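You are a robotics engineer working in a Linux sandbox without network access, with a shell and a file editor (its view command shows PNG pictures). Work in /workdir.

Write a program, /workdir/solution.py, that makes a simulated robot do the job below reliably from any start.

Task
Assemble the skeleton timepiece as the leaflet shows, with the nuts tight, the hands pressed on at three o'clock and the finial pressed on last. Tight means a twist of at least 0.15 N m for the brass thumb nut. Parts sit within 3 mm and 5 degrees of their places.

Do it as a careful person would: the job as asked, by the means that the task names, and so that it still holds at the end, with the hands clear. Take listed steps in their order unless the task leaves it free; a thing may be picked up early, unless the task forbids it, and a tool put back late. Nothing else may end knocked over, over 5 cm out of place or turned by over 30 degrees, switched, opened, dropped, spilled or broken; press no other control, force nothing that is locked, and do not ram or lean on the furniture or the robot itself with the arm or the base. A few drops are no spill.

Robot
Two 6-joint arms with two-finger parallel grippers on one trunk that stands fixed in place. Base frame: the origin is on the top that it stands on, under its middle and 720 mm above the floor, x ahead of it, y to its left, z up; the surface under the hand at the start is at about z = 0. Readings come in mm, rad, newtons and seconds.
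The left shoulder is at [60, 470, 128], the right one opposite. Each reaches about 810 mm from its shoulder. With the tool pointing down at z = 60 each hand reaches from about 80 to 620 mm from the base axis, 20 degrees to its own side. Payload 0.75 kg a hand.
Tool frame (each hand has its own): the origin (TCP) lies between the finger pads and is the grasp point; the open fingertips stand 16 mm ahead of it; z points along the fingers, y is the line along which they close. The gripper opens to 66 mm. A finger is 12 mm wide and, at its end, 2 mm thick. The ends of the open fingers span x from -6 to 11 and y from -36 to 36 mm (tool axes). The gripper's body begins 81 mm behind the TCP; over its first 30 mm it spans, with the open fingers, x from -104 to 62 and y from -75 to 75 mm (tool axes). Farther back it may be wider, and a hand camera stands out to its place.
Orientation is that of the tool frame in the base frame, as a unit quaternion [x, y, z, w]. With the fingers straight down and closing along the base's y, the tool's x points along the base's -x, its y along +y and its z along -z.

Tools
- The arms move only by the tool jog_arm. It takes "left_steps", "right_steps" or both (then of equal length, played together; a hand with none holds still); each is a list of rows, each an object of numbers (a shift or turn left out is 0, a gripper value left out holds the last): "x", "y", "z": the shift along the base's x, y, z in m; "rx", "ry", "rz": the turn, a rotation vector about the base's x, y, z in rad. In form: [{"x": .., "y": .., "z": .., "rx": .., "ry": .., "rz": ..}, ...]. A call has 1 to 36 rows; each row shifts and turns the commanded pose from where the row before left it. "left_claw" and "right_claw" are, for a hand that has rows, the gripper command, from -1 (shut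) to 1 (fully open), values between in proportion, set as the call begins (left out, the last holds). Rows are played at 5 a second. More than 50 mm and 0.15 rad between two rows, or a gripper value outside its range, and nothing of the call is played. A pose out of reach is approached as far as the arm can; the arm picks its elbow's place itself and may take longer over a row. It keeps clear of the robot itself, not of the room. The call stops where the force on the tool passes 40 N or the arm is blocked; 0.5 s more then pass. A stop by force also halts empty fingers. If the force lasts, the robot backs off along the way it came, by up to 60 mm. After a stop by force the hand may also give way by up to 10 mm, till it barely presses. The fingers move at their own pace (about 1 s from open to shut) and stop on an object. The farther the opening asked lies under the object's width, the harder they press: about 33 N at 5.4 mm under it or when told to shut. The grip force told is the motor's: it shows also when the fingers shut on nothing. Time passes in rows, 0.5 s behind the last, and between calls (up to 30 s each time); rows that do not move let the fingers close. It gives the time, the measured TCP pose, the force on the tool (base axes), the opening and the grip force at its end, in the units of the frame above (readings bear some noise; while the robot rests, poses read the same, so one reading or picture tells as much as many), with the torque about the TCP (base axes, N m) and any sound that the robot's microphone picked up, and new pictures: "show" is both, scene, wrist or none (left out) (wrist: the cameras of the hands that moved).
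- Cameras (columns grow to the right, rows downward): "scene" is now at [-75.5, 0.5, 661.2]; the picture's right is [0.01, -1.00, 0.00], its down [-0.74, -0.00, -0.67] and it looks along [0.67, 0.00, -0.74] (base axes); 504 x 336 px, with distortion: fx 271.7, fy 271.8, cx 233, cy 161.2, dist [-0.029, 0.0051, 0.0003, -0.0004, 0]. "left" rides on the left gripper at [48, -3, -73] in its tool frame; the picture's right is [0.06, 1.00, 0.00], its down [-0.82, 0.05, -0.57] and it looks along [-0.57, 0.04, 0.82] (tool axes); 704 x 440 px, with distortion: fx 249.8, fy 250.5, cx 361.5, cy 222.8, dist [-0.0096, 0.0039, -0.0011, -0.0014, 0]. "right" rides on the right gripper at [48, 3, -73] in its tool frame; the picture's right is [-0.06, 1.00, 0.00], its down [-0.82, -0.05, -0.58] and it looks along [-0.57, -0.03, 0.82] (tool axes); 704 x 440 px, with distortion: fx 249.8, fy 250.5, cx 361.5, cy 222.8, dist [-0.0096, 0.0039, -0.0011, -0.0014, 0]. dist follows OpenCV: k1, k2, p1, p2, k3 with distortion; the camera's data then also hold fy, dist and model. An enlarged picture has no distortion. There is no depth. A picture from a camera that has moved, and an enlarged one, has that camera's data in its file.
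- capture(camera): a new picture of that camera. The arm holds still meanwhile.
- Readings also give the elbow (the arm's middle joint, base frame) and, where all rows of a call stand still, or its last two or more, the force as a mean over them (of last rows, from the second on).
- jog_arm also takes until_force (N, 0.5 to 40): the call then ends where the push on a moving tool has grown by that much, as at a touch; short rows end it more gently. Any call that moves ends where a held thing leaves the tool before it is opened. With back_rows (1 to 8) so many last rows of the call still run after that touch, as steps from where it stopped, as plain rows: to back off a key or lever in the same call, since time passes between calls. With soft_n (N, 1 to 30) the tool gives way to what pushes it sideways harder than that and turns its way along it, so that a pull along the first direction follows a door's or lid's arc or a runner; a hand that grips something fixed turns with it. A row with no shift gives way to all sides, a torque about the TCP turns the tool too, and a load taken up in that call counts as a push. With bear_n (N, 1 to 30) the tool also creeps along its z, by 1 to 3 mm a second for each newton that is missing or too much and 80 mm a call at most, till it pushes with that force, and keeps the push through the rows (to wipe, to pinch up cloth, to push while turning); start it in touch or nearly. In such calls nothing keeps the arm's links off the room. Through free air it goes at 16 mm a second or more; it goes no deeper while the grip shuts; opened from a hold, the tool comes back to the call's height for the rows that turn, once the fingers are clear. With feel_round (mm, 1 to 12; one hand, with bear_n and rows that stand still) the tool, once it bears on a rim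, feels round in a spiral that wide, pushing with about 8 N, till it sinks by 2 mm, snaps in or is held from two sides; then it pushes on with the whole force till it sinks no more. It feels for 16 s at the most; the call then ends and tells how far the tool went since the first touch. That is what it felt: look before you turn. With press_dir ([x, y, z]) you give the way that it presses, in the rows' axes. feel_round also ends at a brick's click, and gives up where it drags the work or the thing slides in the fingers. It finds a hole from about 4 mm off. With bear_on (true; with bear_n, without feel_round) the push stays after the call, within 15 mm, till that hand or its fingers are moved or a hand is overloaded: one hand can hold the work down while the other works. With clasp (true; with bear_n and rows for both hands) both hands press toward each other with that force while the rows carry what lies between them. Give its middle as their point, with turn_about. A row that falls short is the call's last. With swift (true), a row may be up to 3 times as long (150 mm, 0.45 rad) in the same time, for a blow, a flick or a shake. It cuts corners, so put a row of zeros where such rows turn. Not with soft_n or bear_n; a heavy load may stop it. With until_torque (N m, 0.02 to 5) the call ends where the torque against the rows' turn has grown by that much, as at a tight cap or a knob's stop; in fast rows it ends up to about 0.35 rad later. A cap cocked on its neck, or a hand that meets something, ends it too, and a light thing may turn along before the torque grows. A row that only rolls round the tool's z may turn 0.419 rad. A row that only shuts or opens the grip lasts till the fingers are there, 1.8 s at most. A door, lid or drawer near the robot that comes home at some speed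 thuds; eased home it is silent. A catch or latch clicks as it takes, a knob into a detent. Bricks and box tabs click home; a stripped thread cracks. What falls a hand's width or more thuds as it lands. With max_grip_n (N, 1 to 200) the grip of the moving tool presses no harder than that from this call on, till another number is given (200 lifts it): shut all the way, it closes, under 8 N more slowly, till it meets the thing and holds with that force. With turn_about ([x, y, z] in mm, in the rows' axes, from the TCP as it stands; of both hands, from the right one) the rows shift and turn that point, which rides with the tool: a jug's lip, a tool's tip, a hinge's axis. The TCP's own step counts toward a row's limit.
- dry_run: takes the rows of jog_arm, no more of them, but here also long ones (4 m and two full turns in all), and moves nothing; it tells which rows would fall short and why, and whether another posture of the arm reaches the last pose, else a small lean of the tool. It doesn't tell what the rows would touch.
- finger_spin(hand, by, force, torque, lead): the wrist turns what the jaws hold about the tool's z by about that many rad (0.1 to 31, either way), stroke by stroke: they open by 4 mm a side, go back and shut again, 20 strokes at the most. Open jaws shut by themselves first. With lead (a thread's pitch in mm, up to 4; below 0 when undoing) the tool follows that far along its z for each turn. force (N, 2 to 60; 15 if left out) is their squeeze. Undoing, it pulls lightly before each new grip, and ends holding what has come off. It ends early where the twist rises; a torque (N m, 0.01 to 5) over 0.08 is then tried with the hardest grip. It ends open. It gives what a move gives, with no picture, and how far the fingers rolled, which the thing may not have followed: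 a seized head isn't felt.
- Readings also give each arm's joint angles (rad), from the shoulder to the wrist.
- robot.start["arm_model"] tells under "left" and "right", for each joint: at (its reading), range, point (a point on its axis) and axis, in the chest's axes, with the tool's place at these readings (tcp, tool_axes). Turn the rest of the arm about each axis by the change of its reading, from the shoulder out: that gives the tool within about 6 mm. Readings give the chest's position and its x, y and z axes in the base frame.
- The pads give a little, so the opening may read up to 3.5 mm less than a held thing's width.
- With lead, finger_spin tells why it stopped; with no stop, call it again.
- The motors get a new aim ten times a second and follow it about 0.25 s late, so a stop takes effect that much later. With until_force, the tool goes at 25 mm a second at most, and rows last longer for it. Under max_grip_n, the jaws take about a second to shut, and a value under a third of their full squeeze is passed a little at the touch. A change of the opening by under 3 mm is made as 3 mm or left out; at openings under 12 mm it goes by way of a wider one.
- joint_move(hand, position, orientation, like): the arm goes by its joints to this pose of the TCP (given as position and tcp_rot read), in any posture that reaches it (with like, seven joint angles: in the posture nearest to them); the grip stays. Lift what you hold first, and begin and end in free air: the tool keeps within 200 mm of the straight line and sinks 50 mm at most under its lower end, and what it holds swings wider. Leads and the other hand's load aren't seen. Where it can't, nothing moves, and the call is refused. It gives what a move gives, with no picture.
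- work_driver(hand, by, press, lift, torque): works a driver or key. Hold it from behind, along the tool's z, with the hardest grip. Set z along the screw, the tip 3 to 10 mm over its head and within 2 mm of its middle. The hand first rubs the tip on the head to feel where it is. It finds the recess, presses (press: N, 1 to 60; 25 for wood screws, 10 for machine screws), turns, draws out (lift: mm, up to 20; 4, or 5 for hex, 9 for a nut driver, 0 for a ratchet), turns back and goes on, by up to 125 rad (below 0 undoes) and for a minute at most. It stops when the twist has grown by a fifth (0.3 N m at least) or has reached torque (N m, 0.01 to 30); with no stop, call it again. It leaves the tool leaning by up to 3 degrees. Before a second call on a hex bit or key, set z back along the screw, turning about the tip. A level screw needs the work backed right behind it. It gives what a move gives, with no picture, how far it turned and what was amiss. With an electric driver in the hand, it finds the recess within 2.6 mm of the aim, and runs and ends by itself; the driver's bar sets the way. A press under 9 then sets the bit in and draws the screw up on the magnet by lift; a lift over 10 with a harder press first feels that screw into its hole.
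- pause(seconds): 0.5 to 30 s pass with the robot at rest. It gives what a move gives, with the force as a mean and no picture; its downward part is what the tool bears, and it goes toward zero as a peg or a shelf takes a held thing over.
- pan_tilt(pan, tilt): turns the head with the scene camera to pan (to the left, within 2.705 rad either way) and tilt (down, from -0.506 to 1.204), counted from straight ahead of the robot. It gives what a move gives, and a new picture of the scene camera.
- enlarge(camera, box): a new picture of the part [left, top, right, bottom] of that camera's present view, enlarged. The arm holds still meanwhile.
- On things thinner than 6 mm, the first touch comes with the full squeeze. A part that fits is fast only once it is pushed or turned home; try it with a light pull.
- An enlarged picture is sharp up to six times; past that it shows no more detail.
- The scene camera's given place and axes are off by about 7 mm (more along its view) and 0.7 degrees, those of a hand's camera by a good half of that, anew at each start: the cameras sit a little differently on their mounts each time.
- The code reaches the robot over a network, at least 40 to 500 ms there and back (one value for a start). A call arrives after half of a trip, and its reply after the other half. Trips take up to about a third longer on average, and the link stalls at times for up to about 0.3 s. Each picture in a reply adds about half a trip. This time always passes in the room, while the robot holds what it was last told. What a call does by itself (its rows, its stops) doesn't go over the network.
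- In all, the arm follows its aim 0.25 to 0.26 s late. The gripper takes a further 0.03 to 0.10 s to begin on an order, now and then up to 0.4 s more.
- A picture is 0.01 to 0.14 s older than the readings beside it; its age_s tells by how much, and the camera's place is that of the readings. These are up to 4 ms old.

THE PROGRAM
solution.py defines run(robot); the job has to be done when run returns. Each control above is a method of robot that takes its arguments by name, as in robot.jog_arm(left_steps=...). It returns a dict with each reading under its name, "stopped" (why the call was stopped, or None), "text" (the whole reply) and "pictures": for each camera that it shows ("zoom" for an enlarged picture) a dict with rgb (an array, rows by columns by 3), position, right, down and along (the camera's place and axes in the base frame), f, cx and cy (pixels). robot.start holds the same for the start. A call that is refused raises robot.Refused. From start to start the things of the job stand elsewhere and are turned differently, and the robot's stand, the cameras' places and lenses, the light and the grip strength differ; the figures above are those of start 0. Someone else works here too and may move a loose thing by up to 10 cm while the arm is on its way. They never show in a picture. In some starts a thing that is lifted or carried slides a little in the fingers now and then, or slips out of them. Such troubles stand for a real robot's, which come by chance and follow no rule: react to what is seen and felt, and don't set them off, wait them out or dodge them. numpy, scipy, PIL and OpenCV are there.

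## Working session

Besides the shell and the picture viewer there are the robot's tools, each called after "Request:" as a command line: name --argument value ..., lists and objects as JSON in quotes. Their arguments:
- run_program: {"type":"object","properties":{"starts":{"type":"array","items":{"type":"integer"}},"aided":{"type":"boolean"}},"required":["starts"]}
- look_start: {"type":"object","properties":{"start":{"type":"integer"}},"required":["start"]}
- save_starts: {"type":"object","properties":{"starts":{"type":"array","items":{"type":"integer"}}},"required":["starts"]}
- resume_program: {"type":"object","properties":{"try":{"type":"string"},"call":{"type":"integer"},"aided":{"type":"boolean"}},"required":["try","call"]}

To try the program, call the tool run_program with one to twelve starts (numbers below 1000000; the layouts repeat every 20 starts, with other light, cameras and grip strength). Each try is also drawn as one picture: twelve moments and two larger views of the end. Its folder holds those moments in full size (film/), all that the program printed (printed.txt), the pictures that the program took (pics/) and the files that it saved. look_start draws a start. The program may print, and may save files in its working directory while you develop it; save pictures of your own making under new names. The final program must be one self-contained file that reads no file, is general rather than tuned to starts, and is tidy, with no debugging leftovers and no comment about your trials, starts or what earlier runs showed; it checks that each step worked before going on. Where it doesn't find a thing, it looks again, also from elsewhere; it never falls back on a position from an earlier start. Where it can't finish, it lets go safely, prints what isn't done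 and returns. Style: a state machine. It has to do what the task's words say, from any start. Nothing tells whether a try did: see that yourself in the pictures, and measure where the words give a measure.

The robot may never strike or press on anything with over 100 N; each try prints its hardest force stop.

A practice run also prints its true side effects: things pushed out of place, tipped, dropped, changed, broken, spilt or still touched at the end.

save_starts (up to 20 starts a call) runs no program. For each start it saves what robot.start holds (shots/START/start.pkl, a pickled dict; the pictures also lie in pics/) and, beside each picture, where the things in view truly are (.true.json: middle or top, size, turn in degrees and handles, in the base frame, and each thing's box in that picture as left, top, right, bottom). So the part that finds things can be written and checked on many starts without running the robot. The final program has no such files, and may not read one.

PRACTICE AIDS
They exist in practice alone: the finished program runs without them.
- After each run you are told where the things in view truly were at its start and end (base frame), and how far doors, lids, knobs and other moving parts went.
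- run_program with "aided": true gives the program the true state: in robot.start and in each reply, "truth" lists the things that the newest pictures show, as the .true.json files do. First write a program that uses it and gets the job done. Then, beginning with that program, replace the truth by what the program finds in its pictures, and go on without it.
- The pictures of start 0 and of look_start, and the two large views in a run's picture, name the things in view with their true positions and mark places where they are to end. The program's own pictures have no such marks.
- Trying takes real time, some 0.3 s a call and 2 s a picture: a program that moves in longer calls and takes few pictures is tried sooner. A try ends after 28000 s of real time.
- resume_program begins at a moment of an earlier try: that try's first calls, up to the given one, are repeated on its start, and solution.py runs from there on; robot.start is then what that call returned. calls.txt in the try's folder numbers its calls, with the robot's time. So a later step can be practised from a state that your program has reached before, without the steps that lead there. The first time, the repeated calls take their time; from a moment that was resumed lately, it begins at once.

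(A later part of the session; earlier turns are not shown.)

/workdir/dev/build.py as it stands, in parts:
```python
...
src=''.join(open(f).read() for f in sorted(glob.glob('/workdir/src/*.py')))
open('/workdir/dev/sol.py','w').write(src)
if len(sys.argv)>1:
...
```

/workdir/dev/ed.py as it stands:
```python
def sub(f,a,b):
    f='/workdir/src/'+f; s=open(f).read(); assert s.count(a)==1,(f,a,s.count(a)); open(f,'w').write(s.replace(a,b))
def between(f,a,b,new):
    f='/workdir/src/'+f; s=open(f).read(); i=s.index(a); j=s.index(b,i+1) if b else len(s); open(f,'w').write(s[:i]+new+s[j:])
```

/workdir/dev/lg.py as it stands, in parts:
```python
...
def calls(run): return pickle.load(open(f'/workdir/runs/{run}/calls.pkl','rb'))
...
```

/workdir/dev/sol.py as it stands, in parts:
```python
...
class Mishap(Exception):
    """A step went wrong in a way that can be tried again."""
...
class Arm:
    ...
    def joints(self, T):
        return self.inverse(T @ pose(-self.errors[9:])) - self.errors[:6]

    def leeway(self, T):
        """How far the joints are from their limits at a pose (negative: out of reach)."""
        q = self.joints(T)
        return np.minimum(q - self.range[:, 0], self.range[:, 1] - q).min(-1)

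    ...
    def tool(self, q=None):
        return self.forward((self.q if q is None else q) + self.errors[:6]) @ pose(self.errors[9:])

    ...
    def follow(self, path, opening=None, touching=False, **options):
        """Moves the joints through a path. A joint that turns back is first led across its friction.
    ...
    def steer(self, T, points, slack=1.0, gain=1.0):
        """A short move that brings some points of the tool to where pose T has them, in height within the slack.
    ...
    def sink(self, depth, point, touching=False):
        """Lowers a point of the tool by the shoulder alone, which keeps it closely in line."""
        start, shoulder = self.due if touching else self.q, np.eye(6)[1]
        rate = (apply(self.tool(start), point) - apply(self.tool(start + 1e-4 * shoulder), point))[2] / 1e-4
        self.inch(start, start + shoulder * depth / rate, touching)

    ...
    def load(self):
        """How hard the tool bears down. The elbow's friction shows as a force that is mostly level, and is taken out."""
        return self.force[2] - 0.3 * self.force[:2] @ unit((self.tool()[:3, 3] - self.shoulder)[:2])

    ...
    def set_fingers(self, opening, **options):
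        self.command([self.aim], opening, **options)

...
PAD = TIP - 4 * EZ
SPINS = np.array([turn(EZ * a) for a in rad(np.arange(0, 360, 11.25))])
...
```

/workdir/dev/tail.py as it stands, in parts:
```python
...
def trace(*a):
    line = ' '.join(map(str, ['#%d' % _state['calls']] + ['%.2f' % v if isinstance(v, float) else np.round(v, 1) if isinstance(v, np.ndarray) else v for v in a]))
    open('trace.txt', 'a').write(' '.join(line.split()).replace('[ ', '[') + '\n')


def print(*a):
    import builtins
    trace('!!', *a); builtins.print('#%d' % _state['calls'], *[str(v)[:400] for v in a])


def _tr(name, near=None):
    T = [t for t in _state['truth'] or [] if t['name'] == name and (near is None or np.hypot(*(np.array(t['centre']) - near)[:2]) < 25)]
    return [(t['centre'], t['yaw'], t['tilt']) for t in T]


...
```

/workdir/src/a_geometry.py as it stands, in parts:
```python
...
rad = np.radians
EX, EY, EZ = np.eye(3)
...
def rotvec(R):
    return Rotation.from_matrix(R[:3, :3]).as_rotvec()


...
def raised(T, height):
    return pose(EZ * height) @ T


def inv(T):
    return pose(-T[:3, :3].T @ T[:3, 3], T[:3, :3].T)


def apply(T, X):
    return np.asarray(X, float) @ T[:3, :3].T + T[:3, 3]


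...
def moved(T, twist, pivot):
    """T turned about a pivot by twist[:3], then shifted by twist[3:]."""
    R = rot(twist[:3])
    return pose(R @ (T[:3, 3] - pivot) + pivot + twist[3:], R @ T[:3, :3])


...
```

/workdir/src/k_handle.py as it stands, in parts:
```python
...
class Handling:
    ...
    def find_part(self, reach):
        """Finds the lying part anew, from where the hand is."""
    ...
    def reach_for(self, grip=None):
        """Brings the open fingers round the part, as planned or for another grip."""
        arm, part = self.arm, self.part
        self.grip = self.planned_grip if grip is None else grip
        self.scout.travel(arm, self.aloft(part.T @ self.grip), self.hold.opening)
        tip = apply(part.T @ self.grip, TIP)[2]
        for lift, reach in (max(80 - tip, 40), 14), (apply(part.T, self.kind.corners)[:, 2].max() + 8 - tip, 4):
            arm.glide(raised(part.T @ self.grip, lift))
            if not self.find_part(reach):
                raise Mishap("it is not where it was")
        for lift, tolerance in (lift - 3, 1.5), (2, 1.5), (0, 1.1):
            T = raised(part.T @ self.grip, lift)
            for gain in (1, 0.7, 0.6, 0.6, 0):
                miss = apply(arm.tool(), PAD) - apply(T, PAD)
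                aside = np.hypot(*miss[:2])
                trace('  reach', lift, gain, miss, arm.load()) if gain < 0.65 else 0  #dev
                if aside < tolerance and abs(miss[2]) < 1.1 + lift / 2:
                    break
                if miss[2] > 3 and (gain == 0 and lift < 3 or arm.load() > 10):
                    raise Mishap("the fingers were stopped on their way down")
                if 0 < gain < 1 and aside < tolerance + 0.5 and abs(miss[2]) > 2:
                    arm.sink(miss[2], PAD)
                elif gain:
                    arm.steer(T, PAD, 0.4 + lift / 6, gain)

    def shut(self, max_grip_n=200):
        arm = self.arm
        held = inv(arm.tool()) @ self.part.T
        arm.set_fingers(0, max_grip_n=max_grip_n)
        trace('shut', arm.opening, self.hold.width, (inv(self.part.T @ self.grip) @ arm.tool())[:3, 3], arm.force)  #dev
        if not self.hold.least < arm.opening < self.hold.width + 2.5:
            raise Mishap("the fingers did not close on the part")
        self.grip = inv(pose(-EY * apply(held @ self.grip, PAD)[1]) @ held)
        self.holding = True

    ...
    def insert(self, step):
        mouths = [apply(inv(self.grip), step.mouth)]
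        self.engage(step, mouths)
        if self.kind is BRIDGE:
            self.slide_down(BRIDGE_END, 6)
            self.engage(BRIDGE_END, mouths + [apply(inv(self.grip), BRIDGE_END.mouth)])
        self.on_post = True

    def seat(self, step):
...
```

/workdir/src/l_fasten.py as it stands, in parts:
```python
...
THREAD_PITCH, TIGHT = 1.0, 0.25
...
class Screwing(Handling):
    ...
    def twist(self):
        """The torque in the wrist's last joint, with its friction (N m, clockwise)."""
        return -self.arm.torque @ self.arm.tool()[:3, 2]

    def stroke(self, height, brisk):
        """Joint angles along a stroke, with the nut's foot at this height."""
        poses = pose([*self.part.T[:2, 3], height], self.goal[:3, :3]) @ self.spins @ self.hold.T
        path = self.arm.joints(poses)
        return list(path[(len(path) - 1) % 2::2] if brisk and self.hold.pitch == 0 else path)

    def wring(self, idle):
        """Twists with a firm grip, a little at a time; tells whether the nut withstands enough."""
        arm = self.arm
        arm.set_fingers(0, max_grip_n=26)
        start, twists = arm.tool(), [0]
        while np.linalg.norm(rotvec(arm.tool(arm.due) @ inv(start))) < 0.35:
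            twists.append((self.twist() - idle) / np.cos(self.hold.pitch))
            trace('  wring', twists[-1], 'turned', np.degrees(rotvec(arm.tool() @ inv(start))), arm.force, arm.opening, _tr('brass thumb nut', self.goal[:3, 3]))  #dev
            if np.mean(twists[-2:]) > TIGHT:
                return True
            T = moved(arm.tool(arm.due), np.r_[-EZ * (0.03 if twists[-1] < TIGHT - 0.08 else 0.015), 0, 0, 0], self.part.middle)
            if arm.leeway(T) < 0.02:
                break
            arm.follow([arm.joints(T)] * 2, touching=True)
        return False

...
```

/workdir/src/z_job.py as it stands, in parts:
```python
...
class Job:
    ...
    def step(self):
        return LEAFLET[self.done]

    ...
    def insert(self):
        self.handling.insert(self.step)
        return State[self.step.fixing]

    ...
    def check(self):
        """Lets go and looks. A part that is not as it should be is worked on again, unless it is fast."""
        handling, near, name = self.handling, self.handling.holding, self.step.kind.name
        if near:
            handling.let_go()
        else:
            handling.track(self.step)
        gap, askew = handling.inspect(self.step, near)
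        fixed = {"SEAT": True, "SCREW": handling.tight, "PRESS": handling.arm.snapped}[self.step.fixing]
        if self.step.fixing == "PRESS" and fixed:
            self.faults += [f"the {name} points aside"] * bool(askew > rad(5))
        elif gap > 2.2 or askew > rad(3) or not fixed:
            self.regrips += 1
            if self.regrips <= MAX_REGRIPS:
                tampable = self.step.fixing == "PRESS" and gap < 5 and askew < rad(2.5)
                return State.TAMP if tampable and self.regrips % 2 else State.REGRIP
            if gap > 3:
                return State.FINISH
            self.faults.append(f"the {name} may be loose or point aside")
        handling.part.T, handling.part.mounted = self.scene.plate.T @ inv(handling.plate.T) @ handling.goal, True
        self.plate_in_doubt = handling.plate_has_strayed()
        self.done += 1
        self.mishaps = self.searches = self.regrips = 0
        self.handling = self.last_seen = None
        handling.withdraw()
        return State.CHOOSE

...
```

```bash
cd /workdir && cat > /tmp/e1.py <<'EOF'
import sys; sys.path.insert(0,'/workdir/dev')
from ed import *
between('k_handle.py', "        for lift, tolerance in (lift - 3, 1.5), (2, 1.5), (0, 1.1):", "    def shut(", '''        for lift, tolerance in (lift - 3, 1.5), (2, 1.5), (0, 1.1):
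            self.home_in(lift, tolerance)

    def home_in(self, lift, tolerance):
        """Steers the pads to so many mm above their place on the part."""
        arm, T = self.arm, raised(self.part.T @ self.grip, lift)
        for gain in (1, 0.7, 0.6, 0.6, 0):
            miss = apply(arm.tool(), PAD) - apply(T, PAD)
            aside = np.hypot(*miss[:2])
            trace('  reach', lift, gain, miss, arm.load()) if gain < 0.65 else 0  #dev
            if aside < tolerance and abs(miss[2]) < max(tolerance, 1.1 + lift / 2):
                return
            if miss[2] > 3 and (gain == 0 and lift < 3 or arm.load() > 10):
                raise Mishap("the fingers were stopped on their way down")
            if 0 < gain < 1 and aside < tolerance + 0.5 and abs(miss[2]) > 2:
                arm.sink(miss[2], PAD)
            elif gain:
                arm.steer(T, PAD, 0.4 + lift / 6, gain)

''')
between('l_fasten.py', "    def wring(self, idle):", None, '''    def wring(self):
        """Twists a little at a time; tells whether the nut withstands enough."""
        arm = self.arm
        start, twists = arm.tool(), [0]
        while np.linalg.norm(rotvec(arm.tool(arm.due) @ inv(start))) < 0.35:
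            if arm.opening < self.hold.least + 1.5:
                raise Mishap("the fingers slipped on the nut")
            twists.append((self.twist() - self.idle) / np.cos(self.hold.pitch))
            trace('  wring', twists[-1], 'turned', np.degrees(rotvec(arm.tool() @ inv(start))), arm.force, arm.opening, _tr('brass thumb nut', self.goal[:3, 3]))  #dev
            if np.mean(twists[-2:]) > TIGHT:
                return True
            T = moved(arm.tool(arm.due), np.r_[-EZ * (0.03 if twists[-1] < TIGHT - 0.08 else 0.012), 0, 0, 0], self.part.middle)
            if arm.leeway(T) < 0.02:
                break
            arm.follow([arm.joints(T)] * 2, touching=True)
        return False

    def take_hold(self, force):
        self.grip = self.planned_grip
        self.home_in(0, 2)
        self.shut(force)

    def turn_back(self, height):
        """Opens the fingers and takes them back to where a stroke begins; that shows the wrist's friction, too."""
        arm = self.arm
        with suppress(Mishap):
            arm.set_fingers(self.hold.opening)
        self.holding = False
        back = self.stroke(max(height, self.goal[2, 3]), True)[::-1]
        arm.follow(back[np.abs(np.array(back)[:, 5] - arm.q[5]).argmin():], swift=True)
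        self.idle += 0.3 * (np.clip(-self.twist(), 0.05, 0.2) - self.idle)

    def tighten(self):
        """Strokes are brisk and light while the nut is well above its seat, then slow and firm till it resists."""
        arm, seat, gap = self.arm, self.goal[2, 3], np.inf
        lead = THREAD_PITCH * (len(self.spins) - 1) / len(SPINS)
        self.reach_for()
        for count in range(int(13 / lead)):
            if not self.find_part(3):
                raise Mishap("the nut is not seen on its stud")
            height = self.part.T[2, 3]
            gap = min(height - seat, gap - lead + 0.25)
            brisk, perhaps_tight = gap - lead > 1.2, count == 0 and gap < 1.3
            self.take_hold(8 if brisk else 26)
            if brisk:
                arm.follow(self.stroke(height - 2, True), touching=True, swift=True)
            elif not perhaps_tight:
                arm.follow(self.stroke(height - 2, False), touching=True, until_torque=0.1)
            trace('stroke', height - seat, brisk, 'twist', self.twist(), arm.force, 'miss', apply(arm.tool(), PAD) - apply(arm.tool(arm.due), PAD), arm.opening, _tr('brass thumb nut', self.goal[:3, 3]))  #dev
            if not brisk and (perhaps_tight or arm.stopped or self.twist() > self.idle + 0.1) and self.wring():
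                self.tight = True
                return
            self.turn_back(height - lead)
        raise Mishap("it did not get tight")

''')
sub('l_fasten.py', "        self.on_post = True\n", "        self.on_post, self.idle = True, 0.1\n")
sub('z_job.py', '''        if self.step.fixing == "PRESS" and fixed:
            self.faults += [f"the {name} points aside"] * bool(askew > rad(5))
''','''        if self.step.fixing != "SEAT" and fixed:
            self.faults += [f"the {name} is fast, but sits badly"] * bool(askew > rad(8) or gap > 3.5)
''')
EOF
python /tmp/e1.py && sed -n 10,50p src/l_fasten.py && python - <<'EOF'
import pickle
c=pickle.load(open('/workdir/runs/040_start2/calls.pkl','rb'))
for x in c:
    if x[0] in (892,893,1002,1003): print(x[0],x[1],x[2],x[3][:700].replace('\n',' | '))
EOF
```

```text
        hold = Hold(NUT, NUT.bands[0], pitch, 10)
        poses = seat @ SPINS @ hold.T
        able = (pose_costs(arm, scene, poses, hold.opening, 40, part) < 12) & (arm.leeway(poses) > 0.17)
        able &= np.abs(arm.joints(poses)[:, 5]) < 2.6
        for first in np.flatnonzero(able):
            spins = (first - np.arange(len(SPINS))) % len(SPINS)
            spins = spins[:able[spins].argmin()]
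            best = max(best, (len(spins) - 9 * pitch, arm, hold, SPINS[spins]), key=lambda plan: plan[0])
    if best[0] < 0:
        raise Mishap("found no way to turn it")
    _, arm, hold, spins = best
    trace('strokes', arm.side, np.degrees(hold.pitch), len(spins))  #dev
    return Move(0, arm, part, hold, np.eye(4), spins[0] @ hold.T, seat), spins


class Screwing(Handling):
    """Runs a nut that stands on its stud down, stroke by stroke, and tightens it."""

    def __init__(self, scout, part, step):
        seat = scout.scene.plate.T @ step.seat
        part.T = raised(seat, np.clip(part.T[2, 3] - seat[2, 3], 0, 7))
        move, self.spins = plan_strokes(scout.arms, scout.scene, part, seat)
        super().__init__(scout, move)
        self.on_post, self.idle = True, 0.1
        self.track(step)

    def twist(self):
        """The torque in the wrist's last joint, with its friction (N m, clockwise)."""
        return -self.arm.torque @ self.arm.tool()[:3, 2]

    def stroke(self, height, brisk):
        """Joint angles along a stroke, with the nut's foot at this height."""
        poses = pose([*self.part.T[:2, 3], height], self.goal[:3, :3]) @ self.spins @ self.hold.T
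        path = self.arm.joints(poses)
        return list(path[(len(path) - 1) % 2::2] if brisk and self.hold.pitch == 0 else path)

    def wring(self):
        """Twists a little at a time; tells whether the nut withstands enough."""
        arm = self.arm
        start, twists = arm.tool(), [0]
        while np.linalg.norm(rotvec(arm.tool(arm.due) @ inv(start))) < 0.35:
892 jog_arm {} t: 1391.6 | left_position: [274.7, 399.6, 267.2] | left_tcp_rot: [0.141, 0.99, -0.01, 0.0] | left_wrist_force: [0.2, 0.1, -0.2] | left_torque: [-0.02, 0.01, 0.04] | left_grip_width: 65.9 | left_gripper_force: 0.0 | left_joint angles: [0.298, -0.433, 0.0, 1.864, 0.021, 1.707, 0.017] | left_elbow: [-9.0, 491.0, 425.1] | right_position: [405.6, -129.1, 112.5] | right_tcp_rot: [0.741, 0.67, -0.043, 0.002] | right_wrist_force: [-3.5, -6.9, -1.8] | right_torque: [-0.13, -0.11, 0.38] | right_grip_width: 19.1 | right_gripper_force: 19.9 | right_joint angles: [0.778, 0.541, 0.0, 1.173, 0.0, 1.511, 2.447] | right_elbow: [205.9, -326.0, 355.0] | right joints allow a turn about the tool's z of: [0.524, -5.411] | chest position: [0.1, 0.1,
893 jog_arm {} t: 1393.7 | left_position: [274.7, 399.6, 267.3] | left_tcp_rot: [0.141, 0.99, -0.01, 0.0] | left_wrist_force: [1.5, -0.5, -0.4] | left_torque: [0.03, 0.01, 0.04] | left_grip_width: 65.9 | left_gripper_force: 0.1 | left_joint angles: [0.298, -0.435, 0.0, 1.864, 0.021, 1.707, 0.017] | left_elbow: [-9.0, 491.0, 425.1] | right_position: [407.8, -137.1, 113.1] | right_tcp_rot: [0.742, 0.668, -0.049, 0.006] | right_wrist_force: [3.4, 3.3, 2.2] | right_torque: [-0.04, 0.13, 0.02] | right_grip_width: 0.0 | right_gripper_force: 16.0 | right_joint angles: [0.766, 0.536, 0.0, 1.182, -0.007, 1.524, 2.443] | right_elbow: [207.1, -327.8, 356.1] | right joints allow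 a turn about the tool's z of: [0.524, -5.411] | chest position: [0.1, 0.1, 
1003 jog_arm {'max_grip_n': 8, 'right_claw': -1.0} t: 1589.7 | left_position: [274.5, 399.8, 267.5] | left_tcp_rot: [0.141, 0.99, -0.011, 0.001] | left_wrist_force: [0.0, -0.1, 0.7] | left_mean force: [0.17, 0.0, -0.19] | left_torque: [0.01, 0.01, 0.02] | left_grip_width: 65.9 | left_gripper_force: 0.0 | left_joint angles: [0.297, -0.435, 0.0, 1.866, 0.021, 1.707, 0.016] | left_elbow: [-9.0, 491.0, 425.1] | right_position: [488.7, -80.9, 117.6] | right_tcp_rot: [0.84, -0.478, -0.223, -0.128] | right_wrist_force: [-1.3, -1.9, 0.2] | right_mean force: [-12.88, -9.29, -1.17] | right_torque: [-0.13, 0.04, 0.03] | right_grip_width: 0.0 | right_gripper_force: 2.7 | right_joint angles: [0.565, 0.867, 0.0, 0.658, 0.518, 1.593, -1.524] | right_elbow: [286.1, -327.0, 277.1] | right joints
```

```bash
cd /workdir && python - <<'EOF'
import sys; sys.path.insert(0,'/workdir/dev')
from ed import *
sub('l_fasten.py','''    def take_hold(self, force):
        self.grip = self.planned_grip
        self.home_in(0, 2)
        self.shut(force)
''','''    def take_hold(self, firmly):
        self.grip = self.planned_grip
        self.home_in(0, 1.1 if firmly else 2)
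        self.shut(26 if firmly else 8)
''')
sub('l_fasten.py','self.take_hold(8 if brisk else 26)','self.take_hold(not brisk)')
EOF
awk -F'[# ]' '$2>=545 && $2<=625' runs/040_start10/trace.txt | cut -c1-220; echo ...; awk -F'[# ]' '$2>=1060 && $2<=1130' runs/040_start10/trace.txt | cut -c1-220
```

```text
#545 offset [-0.4 0.8 9.3] tilt [1. 1. -0.3] [0.8 -1.7 -8. ]
#547 offset [-1.3 0.6 -3.2] tilt [2.1 2.1 -0.3] [-11.6 14.4 -7.2]
#547 stir
#549 plate 0.85 88 [0.5 1.1 -0.1] [-0.2 -0.8 0.1]
#549 offset [-0.9 -1.1 -9.5] tilt [2.6 1.6 -0.2] [2.4 -3.4 -1.6]
#551 offset [1.6 -1.6 10.4] tilt [-0.4 -0.1 0.3] [11.9 -17.7 -1.3]
#553 offset [-0.1 -1. 8.8] tilt [-0.2 0.1 -0.1] [6.2 -8. -4.2]
#555 offset [-1.2 -0.7 8.7] tilt [-0.1 -0.1 -0.2] [6.3 -8.9 -3.3]
#557 offset [-1.3 -0.6 8.8] tilt [-0. -0.2 -0.2] [-2. 2.2 -8.2]
#559 offset [-1.3 -0.6 9.4] tilt [-0. -0.3 -0.2] [-3.8 4.1 -9. ]
#561 offset [-0.2 -0.6 9.5] tilt [0.1 -0.4 0.2] [5.9 -9.2 -2.9]
#563 offset [-0.2 -0.5 -1.9] tilt [0.7 -0. 0.3] [1.2 -2.2 1. ]
#563 stir
#565 offset [-0.3 -0.6 -9.6] tilt [0.8 0.4 0.2] [-8.5 10.2 -5.9]
#567 offset [-0.6 -0.5 -39.6] tilt [-0.3 -0.3 -0. ] [10.3 -16.1 -0.4]
#569 offset [-0.6 -0.5 -39.6] tilt [-0.4 -0.3 0. ] [-9.5 10.5 -0.9]
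#572 offset [0.3 -1. -46.7] tilt [-0.2 0.1 -0. ] [-10. 13.7 -5.4]
#578 plate 0.87 549 [0.8 -1.1 -2.4] [0.1 0.1 0.2]
#578 check 0.91 [-0.5 0.2 0.8] [-0.3 1.9 -0.4] [([397.0, 6.0, 85.0], -90.0, 0)]
#579 == brass thumb nut left final cost 4.45 pitch 30 h 9.67
#582 find 0.98 [245.4 -155.5 11.1] [2.1 -0.4 1.1] 0.15
#584 find 0.98 [245. -155.1 11. ] [-0.4 0.4 -0.2] 0.12
#586 reach 11.80 0.60 [-0.5 0. 1.1] 0.16
#589 shut 20.80 23.00 [-0.5 0.2 -0.4] [-1.5 4.8 2.5]
#590 !! stopped jog_arm stopped in row 6 (left hand): the held thing left the tool; the commanded pose is now the measured one
#590 sound ['heard: thud'] {'heard': 'thud'}
#590 !! step 12, pick: stopped in row 6 (left hand): the held thing left the tool; the commanded pose is now the measured one
#592 == brass thumb nut right final cost 6.50 pitch 40 h 9.67
#597 find 0.97 [328.9 -259. 9.2] [0.3 -1.5 -0.8] 0.41
#599 find 0.96 [328.8 -259.3 9.7] [-0. -0.3 0.5] 0.30
#602 reach 2 0.60 [0.3 -0.8 0.1] -0.69
#604 shut 22.00 23.00 [0.6 0.8 0.7] [-0.4 0. 2.9]
#609 held 1.09 pad [-0.2 -0.1 1. ] turn [0.2 0.4 -0.2] opening 21.60
#609 plate 0.78 78 [1. -0.8 0.9] [-0.3 -0.3 0. ]
#609 offset [0.6 4.5 24.6] tilt [0.3 -0.3 0.4] [11.6 18. 1.1]
#611 offset [0. -0.4 8.2] tilt [-0.2 -0.7 -0.3] [11. 16.4 0.3]
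#613 offset [-5.3 0.1 2. ] tilt [0.5 -0.5 0.9] [1.5 3.2 2.3]
#615 offset [-4.3 1.5 1.5] tilt [0.4 -1.1 1.3] [-2.2 -3.2 0.9]
#617 offset [-3.4 1.4 6.7] tilt [0.3 -1.2 0.9] [3.8 7.9 -2.5]
#619 offset [-2.8 1.5 0.1] tilt [0.1 -0.6 0.9] [-7. -12.3 3.3]
#619 blocked; bias [-0. -0.1 0.1]
#621 offset [-3.3 1.4 7.9] tilt [0.1 -1. 0.9] [3.9 6.4 -2.1]
#623 offset [-0.3 -0.2 2.2] tilt [-0.3 -0.4 -0.2] [-6.7 -13.2 -1.1]
#625 offset [0.2 0.7 -5.1] tilt [-0.5 -0.2 -0.4] [-4.7 -8. 1.9]
...
#1063 == brass thumb nut right relay cost 9.45 pitch -130 h 5.00
#1066 find 0.64 [226.6 -125.2 22.3] [3.8 0.4 -0.7] 179.86
#1068 find 0.95 [226.7 -125.8 22.5] [0.2 -0.6 0.2] 179.94
#1071 shut 21.60 23.00 [0.3 0.5 -0.2] [0.9 0.8 0. ]
#1073 held 0.90 pad [-1.1 -0.1 0.1] turn [-0.1 -0.1 0.1] opening 21.60
#1082 == brass thumb nut right final cost 6.67 pitch 50 h 7.33
#1085 find 1.25 [304.7 -300.4 18.9] [-1.7 0.9 -2.6] 89.48
#1087 find 1.16 [305. -300.9 18.5] [0.3 -0.5 -0.3] 89.57
#1090 shut 20.80 23.00 [-0.5 0.5 0.6] [1.2 -1.4 3.2]
#1092 held 1.03 pad [-3.8 -0.1 2.7] turn [-1.5 -0.6 1.7] opening 20.40
#1093 !! stopped jog_arm stopped in row 1 (right hand): the held thing left the tool; the commanded pose is now the measured one
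#1093 sound ['heard: thud'] {'heard': 'thud'}
#1093 !! step 14, align: stopped in row 1 (right hand): the held thing left the tool; the commanded pose is now the measured one
#1122 == brass thumb nut left final cost 79.08 pitch -50 h 5.00
#1126 find 0.14 [272.7 -66.4 11.8] [-12.5 1.6 -9.5] 92.15
#1126 !! step 14, pick: it is not where it was
```

```bash
cd /workdir && awk -F'[# ]' '$2>=1126' runs/040_start10/trace.txt | cut -c1-200; cat runs/040_start10/printed.txt | tail -12; python - <<'EOF'
import json,glob
for f in sorted(glob.glob('/workdir/shots/10/pics/*scene*.true.json')):
    d=json.load(open(f))
    for t in (d if isinstance(d,list) else d.get('things',d)): print(t['name'],t.get('centre'),t.get('tilt'))
EOF
```

```text
#1126 find 0.14 [272.7 -66.4 11.8] [-12.5 1.6 -9.5] 92.15
#1126 !! step 14, pick: it is not where it was
#1137 == brass thumb nut left relay cost 67.12 pitch -80 h 12.00
#1141 find 0.30 [295.1 -58. 24.6] [10.6 9.9 3.2] 90.66
#1141 !! step 14, pick: it is not where it was
#1184 == brass thumb nut right final cost 25.57 pitch -20 h 12.00
#1187 find 0.18 [274.5 -51.9 6.3] [-3.4 -2.3 -12.2] 60.79
#1187 !! step 14, pick: it is not where it was
#1242 == brass thumb nut right final cost 16.32 pitch 60 h 7.33
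#1246 find 0.91 [274.1 -66.8 22.3] [6. 1.5 0.9] 90.69
#1248 find 0.87 [279.1 -67. 19.6] [4.9 -0.1 -2.6] 94.45
#1252 reach 0 0.60 [0.4 1.1 3. ] 8.19
#1253 reach 0 0.60 [0.2 1.1 2.9] 12.75
#1254 reach 0 0 [0.2 1.1 2.8] 13.07
#1255 shut 34.80 23.00 [0.5 -1.4 -2.8] [-3. -7.5 12.2]
#1255 !! step 14, pick: the fingers did not close on the part
#1262 !! not done: the brass thumb nut may be loose or point aside, brass thumb nut, clock face, hour hand, minute hand, finial
#1262 !! calls 1262 robot time 2091.50 wall 5467 cpu 335
#867 step 13, screw: stopped in row 2 (right hand): the held thing left the tool; the commanded pose is now the measured one
#899 step 13, screw: stopped in row 1 (right hand): the held thing left the tool; the commanded pose is now the measured one
#947 step 13, screw: the nut is not seen on its stud
#997 step 13, screw: the nut is not seen on its stud
#1057 step 14, pick: it is not where it was
#1093 step 14, align: stopped in row 1 (right hand): the held thing left the tool; the commanded pose is now the measured one
#1126 step 14, pick: it is not where it was
#1141 step 14, pick: it is not where it was
#1187 step 14, pick: it is not where it was
#1255 step 14, pick: the fingers did not close on the part
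#1262 not done: the brass thumb nut may be loose or point aside, brass thumb nut, clock face, hour hand, minute hand, finial
#1262 calls 1262 robot time 2091.5 wall 5467 cpu 335
mainspring barrel [476.0, 335.0, 32.0] 0
center wheel [387.0, 374.0, 32.0] 0
third wheel [476.0, 250.0, 32.0] 0
fourth wheel [411.0, 190.0, 32.0] 0
escape wheel [261.0, 161.0, 32.0] 0
pallet anchor [358.0, 196.0, 32.0] 0
brass pillar [255.0, 381.0, 33.0] 0
bridge bar [281.0, 0.0, 24.0] 0
clock face [389.0, -251.0, 18.0] 8
bell stem [501.0, -214.0, 35.0] 0
steel bell [393.0, -386.0, 20.0] 0
brass thumb nut [241.0, -157.0, 17.0] 0
brass thumb nut [326.0, -260.0, 17.0] 0
brass thumb nut [334.0, -418.0, 7.0] 180
short hour pointer [416.0, -179.0, 15.0] 0
brass finial [497.0, -319.0, 17.0] 0
```

View /workdir/runs/040_start10/film.png

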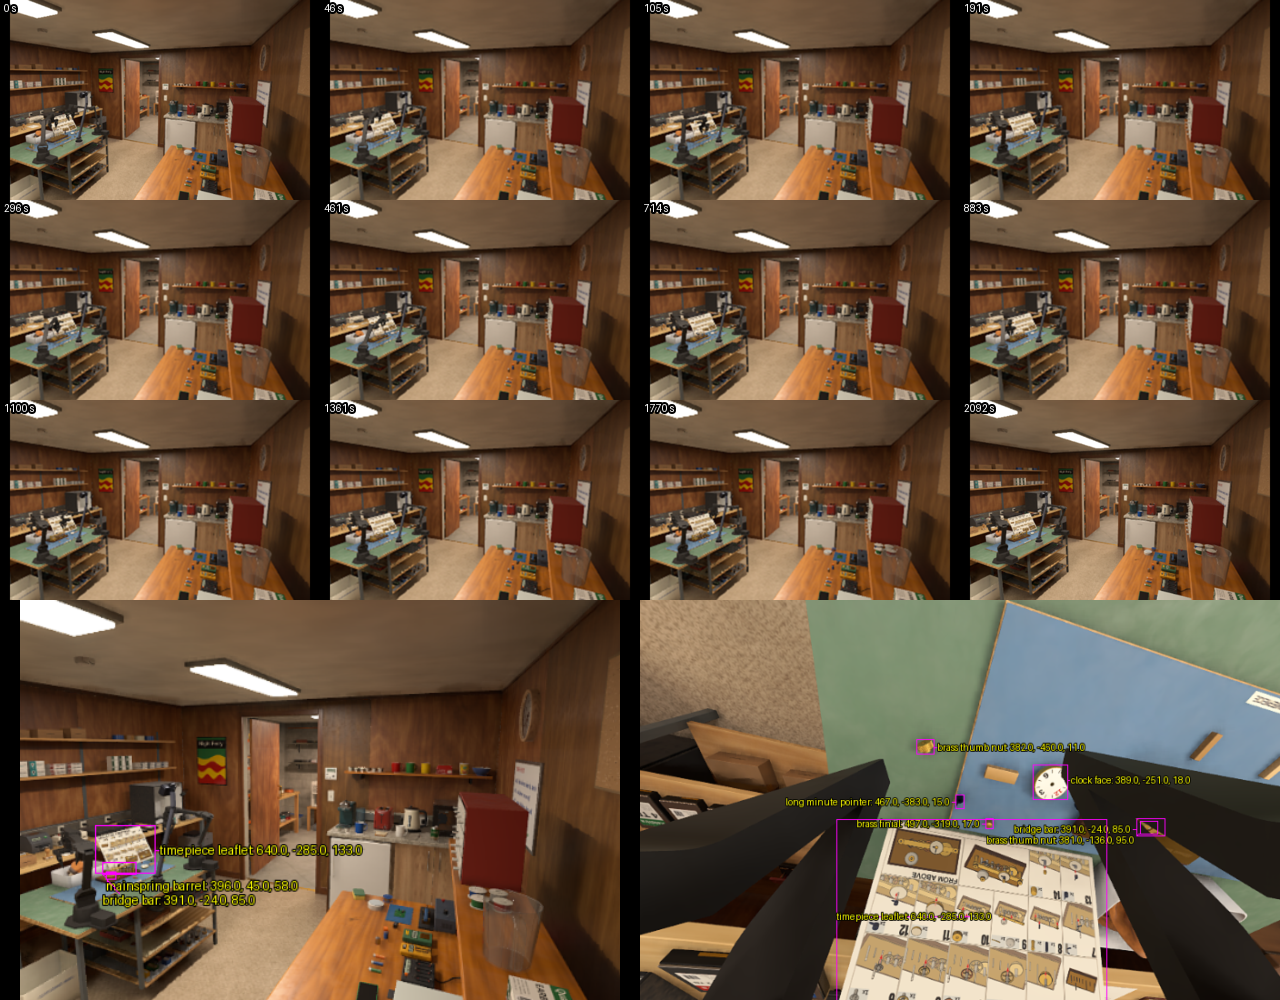

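```bash
cd /workdir && grep -n "==" runs/040_start12/trace.txt | cut -c1-120 | tail -12; awk -F'[# ]' '$2>=365' runs/040_start12/trace.txt | grep -v "reach " | cut -c1-200 | head -70
```

```text
66:#265 == escape wheel left final cost 2.78 pitch 10 h 40.25
82:#296 == pallet anchor left final cost 3.61 pitch 20 h 40.50
85:#321 == pallet anchor left relay cost 21.89 pitch -90 h 43.00
92:#342 == pallet anchor left final cost 13.33 pitch 30 h 40.50
95:#351 == pallet anchor left relay cost 41.96 pitch -90 h 40.50
104:#373 == pallet anchor left relay cost 5.90 pitch -40 h 40.50
107:#443 == pallet anchor left relay cost 53.10 pitch -80 h 43.00
116:#467 == pallet anchor left relay cost 6.01 pitch -40 h 40.50
119:#478 == pallet anchor left relay cost 12.08 pitch 80 h 40.50
125:#498 == pallet anchor left relay cost 9.28 pitch 60 h 43.00
128:#509 == pallet anchor left relay cost 22.97 pitch -90 h 43.00
135:#529 == pallet anchor left final cost 12.87 pitch 30 h 43.00
#367 held 0.78 pad [-0.2 0. 0.6] turn [-0.3 -0.5 0.1] opening 10.40
#373 == pallet anchor left relay cost 5.90 pitch -40 h 40.50
#376 find 0.27 [172.4 144.5 -5.2] [-5.1 2.8 -10.6] 64.30
#376 !! step 6, pick: it is not where it was
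#443 == pallet anchor left relay cost 53.10 pitch -80 h 43.00
#447 find 0.81 [172.5 140.1 4. ] [1. -0.4 0. ] 90.58
#449 find 0.79 [172.6 140.3 4. ] [0.1 0.2 -0. ] 90.33
#456 shut 10.00 11.50 [-0.4 -0.1 -0.7] [0.5 -0.9 -0.4]
#458 held 0.86 pad [-1.1 -0. -0.5] turn [-0.6 0.3 -0.2] opening 10.00
#467 == pallet anchor left relay cost 6.01 pitch -40 h 40.50
#470 find 0.22 [300.8 239.1 6.8] [-13.1 3. -8.6] 64.48
#470 !! step 6, pick: it is not where it was
#478 == pallet anchor left relay cost 12.08 pitch 80 h 40.50
#481 find 0.75 [312.9 238.3 15.5] [-0.2 -0.5 0.2] 90.43
#483 find 0.75 [312.9 238.4 15.6] [-0. 0.2 0.1] 90.12
#487 shut 10.00 11.50 [0.5 -1.6 -0.4] [-1.6 0.7 0.1]
#489 held 0.77 pad [-0.6 0. -0.1] turn [-0.5 -0.2 -0.7] opening 10.00
#498 == pallet anchor left relay cost 9.28 pitch 60 h 43.00
#501 find 0.16 [286.9 262.4 25.4] [0.9 -1.6 10. ] 63.40
#501 !! step 6, pick: it is not where it was
#509 == pallet anchor left relay cost 22.97 pitch -90 h 43.00
#512 find 0.76 [282.1 260. 15.2] [-0.3 -0.9 -0.4] 89.76
#514 find 0.82 [281.8 260.2 15.2] [-0.3 0.2 -0. ] 89.89
#518 shut 10.40 11.50 [-0.7 -0.5 0. ] [1.4 -2.2 0.8]
#520 held 0.71 pad [0.5 0.1 -0.1] turn [-10.8 0.3 -1.2] opening 10.40
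#529 == pallet anchor left final cost 12.87 pitch 30 h 43.00
#532 find 0.32 [181. 42.9 -4.7] [7.1 2.3 -10.1] 60.08
#532 !! step 6, pick: it is not where it was
#539 !! not done: pallet anchor, bell stem, brass pillar, brass pillar, steel bell, bridge bar, brass thumb nut, brass thumb nut, brass thumb nut, clock face, hour hand, minute hand, finial
#539 !! calls 539 robot time 1073.40 wall 2214 cpu 391
```

```bash
cd /workdir && awk -F'[# ]' '$2>=180' runs/040_start13/trace.txt | cut -c1-230 | head -60
```

```text
#181 check 0.93 [0. 0.2 -0.7] [0.1 -0.2 -0. ] [([396.0, 75.0, 58.0], -15.0, 0)]
#182 == center wheel left final cost 1.46 pitch 20 h 27.67
#185 find 0.87 [379.8 404.6 3.4] [-0.7 1.3 -0.6] 39.20
#187 find 0.85 [379.6 404.7 3.4] [-0.2 0.1 0. ] 39.18
#189 reach 2 0.60 [0. -3.1 2.2] -3.72
#190 reach 2 0.60 [2. -1.8 0.9] -3.00
#191 reach 2 0 [0.6 -0.5 0.7] -1.04
#193 shut 9.90 11.50 [1.1 -2.4 -0.4] [-2.2 1.1 2.4]
#194 !! stopped jog_arm stopped in row 6 (left hand): the held thing left the tool; the commanded pose is now the measured one
#194 sound ['heard: thud'] {'heard': 'thud'}
#194 !! step 2, pick: stopped in row 6 (left hand): the held thing left the tool; the commanded pose is now the measured one
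#209 == center wheel left relay cost 6.55 pitch 90 h 35.33
#212 find 0.85 [195.1 514.1 31.1] [-1.2 -0.3 0. ] 128.28
#214 find 0.83 [195.3 514. 31.3] [0.2 -0.1 0.1] 128.28
#215 !! stopped jog_arm stopped in row 9 (left hand): the force on the tool passed its limit at 46 N (the readings are from after the stop); the commanded pose is now the mea
#215 !! step 2, pick: stopped in row 9 (left hand): the force on the tool passed its limit at 46 N (the readings are from after the stop); the commanded pose is now the measured one
#222 == center wheel left relay cost 8.39 pitch -80 h 31.50
#225 find 0.91 [191.2 517.2 32.2] [-2.1 -0.1 0.9] 127.91
#227 find 0.84 [190.8 517.1 32. ] [-0.4 -0.1 -0.2] 127.79
#228 !! step 2, pick: the fingers were stopped on their way down
#234 == center wheel left relay cost 7.95 pitch 90 h 35.33
#237 find 0.76 [211.7 536.1 29.3] [-2.8 0.9 -1.3] 128.27
#239 find 0.75 [211.9 536. 29.8] [0.2 -0.1 0.4] 128.31
#241 reach 40.44 0.60 [-2.7 1.7 46.2] -3.79
#242 reach 40.44 0.60 [-2.6 1.6 46.4] -4.39
#243 reach 40.44 0 [-2.6 1.5 46.5] -3.41
#245 reach 2 0.60 [-2.4 1.3 85.2] -3.16
#246 reach 2 0.60 [-2.3 1.2 85.3] -2.53
#247 reach 2 0 [-2.3 1.2 85.4] -2.06
#247 !! step 2, pick: the fingers were stopped on their way down
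#400 !! stopped jog_arm stopped in row 12 (left hand): the force on the tool passed its limit at 40 N (the readings are from after the stop); the commanded pose is now the me
#400 !! step 2, search: stopped in row 12 (left hand): the force on the tool passed its limit at 40 N (the readings are from after the stop); the commanded pose is now the measured one
#436 == center wheel left relay cost 7.70 pitch -80 h 31.50
#440 find 0.73 [211.5 536.6 31.2] [-2.3 1.5 -0. ] 128.51
#442 find 0.88 [211.7 537. 31.1] [0.2 0.4 -0.2] 127.95
#444 reach 37.49 0.60 [-5.6 0.1 35.2] -4.50
#445 reach 37.49 0.60 [-5.6 1.5 35.1] -2.54
#446 reach 37.49 0 [-5.4 1.5 35.4] -1.39
#448 reach 2 0.60 [-5.1 0.5 68.1] 2.41
#449 reach 2 0.60 [-5.2 0.6 68. ] 3.90
#450 reach 2 0 [-5.6 0.5 67.6] -0.59
#450 !! step 2, pick: the fingers were stopped on their way down
#457 !! not done: center wheel, third wheel, fourth wheel, escape wheel, pallet anchor, bell stem, brass pillar, brass pillar, steel bell, bridge bar, brass thumb nut, brass thumb nut, brass thumb nut, clock face, hour hand, minut
#457 !! calls 457 robot time 750.10 wall 1340 cpu 161
```

```bash
cd /workdir && cat > dev/c1.py <<'EOF'
import pickle,sys
c=pickle.load(open('/workdir/runs/%s/calls.pkl'%sys.argv[1],'rb')); side=sys.argv[2]
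for x in c:
    if str(x[0]) in sys.argv[3:]:
        print(x[0],x[1],x[2],' | '.join(l.replace(side+'_','') for l in x[3].splitlines() if not l.startswith(('left' if side=='right' else 'right','chest','head','t:')) and 'joints allow' not in l)[:900])
EOF
python dev/c1.py 040_start13 left 213 215 228 241 245 400; awk -F'[# ]' '$2>=296 && $2<=372' runs/040_start12/trace.txt | cut -c1-200
```

```text
213 jog_arm {} position: [242.0, 509.7, 59.7] | tcp_rot: [0.084, 0.944, 0.084, -0.309] | wrist_force: [0.5, 1.1, 2.6] | torque: [-0.02, 0.09, -0.09] | grip_width: 24.7 | gripper_force: 0.1 | joint angles: [0.009, 0.059, 0.0, 2.265, -0.209, 1.443, -0.077] | elbow: [137.0, 468.9, 424.0]
215 jog_arm {} position: [244.2, 508.6, 43.0] | tcp_rot: [0.089, 0.943, 0.091, -0.307] | wrist_force: [1.5, -1.1, 4.5] | torque: [-0.02, 0.04, 0.11] | grip_width: 26.2 | gripper_force: 5.3 | joint angles: [0.021, 0.105, 0.0, 2.281, -0.218, 1.381, -0.056] | elbow: [151.0, 468.1, 419.9] | stops so far: 1, the hardest at 46 N | stopped in row 9 (left hand): the force on the tool passed its limit at 46 N (the readings are from after the stop); the commanded pose is now the measured one
228 jog_arm {} position: [234.8, 520.4, 23.0] | tcp_rot: [0.9, -0.038, -0.422, 0.098] | wrist_force: [0.6, -0.5, 18.0] | torque: [0.11, 0.14, 0.04] | grip_width: 25.7 | gripper_force: 4.6 | joint angles: [-0.239, 0.351, 0.0, 2.154, -0.038, 1.531, 2.84] | elbow: [215.0, 508.0, 388.9] | stops so far: 1, the hardest at 46 N
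241 jog_arm {} position: [198.7, 499.3, 106.9] | tcp_rot: [0.825, 0.458, 0.301, -0.137] | wrist_force: [-0.3, -1.5, -4.0] | torque: [-0.05, -0.14, -0.03] | grip_width: 25.0 | gripper_force: 0.2 | joint angles: [0.834, -0.838, 0.0, 2.784, -0.672, 1.396, -1.103] | elbow: [-62.8, 606.2, 373.1] | left hand out of reach, approached as far as the arm can: row 1 (row 1: the arm would meet the robot's body; short by 3.0 mm and 0.0 rad) | stops so far: 1, the hardest at 46 N
245 jog_arm {} position: [199.0, 498.9, 107.5] | tcp_rot: [0.825, 0.459, 0.302, -0.136] | wrist_force: [-0.5, -1.2, -3.4] | torque: [-0.04, -0.08, 0.0] | grip_width: 25.0 | gripper_force: 0.0 | joint angles: [0.833, -0.838, 0.0, 2.782, -0.672, 1.396, -1.105] | elbow: [-63.0, 605.0, 373.0] | left hand out of reach, approached as far as the arm can: row 1 (row 1: the arm would meet the robot's body; short by 5.0 mm and 0.017 rad) | stops so far: 1, the hardest at 46 N
400 jog_arm {'left_claw': 1.0} position: [596.2, 539.7, 366.7] | tcp_rot: [-0.185, -0.19, -0.129, 0.956] | wrist_force: [-3.4, 0.5, -0.6] | torque: [0.06, 0.1, 0.03] | grip_width: 66.0 | gripper_force: 0.1 | joint angles: [0.017, 1.164, 0.0, 0.396, -2.712, 1.888, -2.824] | elbow: [358.9, 464.9, 191.9] | left hand out of reach, approached as far as the arm can: row 12 (row 12: joint 2 at its end (1 is at the shoulder); short by 2.0 mm and 0.087 rad) | stops so far: 2, the hardest at 46 N | stopped in row 12 (left hand): the force on the tool passed its limit at 40 N (the readings are from after the stop); the commanded pose is now the measured one
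#296 == pallet anchor left final cost 3.61 pitch 20 h 40.50
#299 find 0.09 [369.5 256.5 10.5] [14.4 13.8 0.5] 0.10
#299 !! step 6, pick: it is not where it was
#321 == pallet anchor left relay cost 21.89 pitch -90 h 43.00
#324 find 0.76 [424.8 207.3 15.7] [0.5 0.4 -0.4] 90.35
#326 find 0.78 [424.6 207.2 15.4] [-0.2 -0.1 -0.3] 90.16
#329 reach 0 0.60 [0.7 -0. 1.2] 2.67
#330 reach 0 0.60 [-0.3 -0. 0.9] 0.05
#331 shut 10.40 11.50 [0.2 -1. -1.1] [-0.6 -0.3 0.2]
#333 held 0.78 pad [-0.9 -0. -0.3] turn [-1. 0.2 -0.5] opening 10.40
#342 == pallet anchor left final cost 13.33 pitch 30 h 40.50
#345 find 0.28 [180.5 137.6 7.5] [2.9 -4.2 2.1] 65.76
#345 !! step 6, pick: it is not where it was
#351 == pallet anchor left relay cost 41.96 pitch -90 h 40.50
#354 find 0.76 [181.6 133.4 4.6] [0.1 -0.2 0.4] 89.94
#356 find 0.77 [181.4 133.6 4.8] [-0.2 0.2 0.2] 90.05
#358 reach 2 0.60 [-1.5 -0.6 0.2] -0.30
#359 reach 2 0.60 [0.8 -1.2 0.2] -1.99
#361 reach 0 0.60 [-1. 0.2 0. ] -1.64
#362 shut 10.40 11.50 [0.2 -0.6 -0.1] [-0.2 -1. -0.1]
#364 held 0.81 pad [-1. 0. -0.3] turn [-0. 0. -0.3] opening 10.40
#367 held 0.78 pad [-0.2 0. 0.6] turn [-0.3 -0.5 0.1] opening 10.40
```

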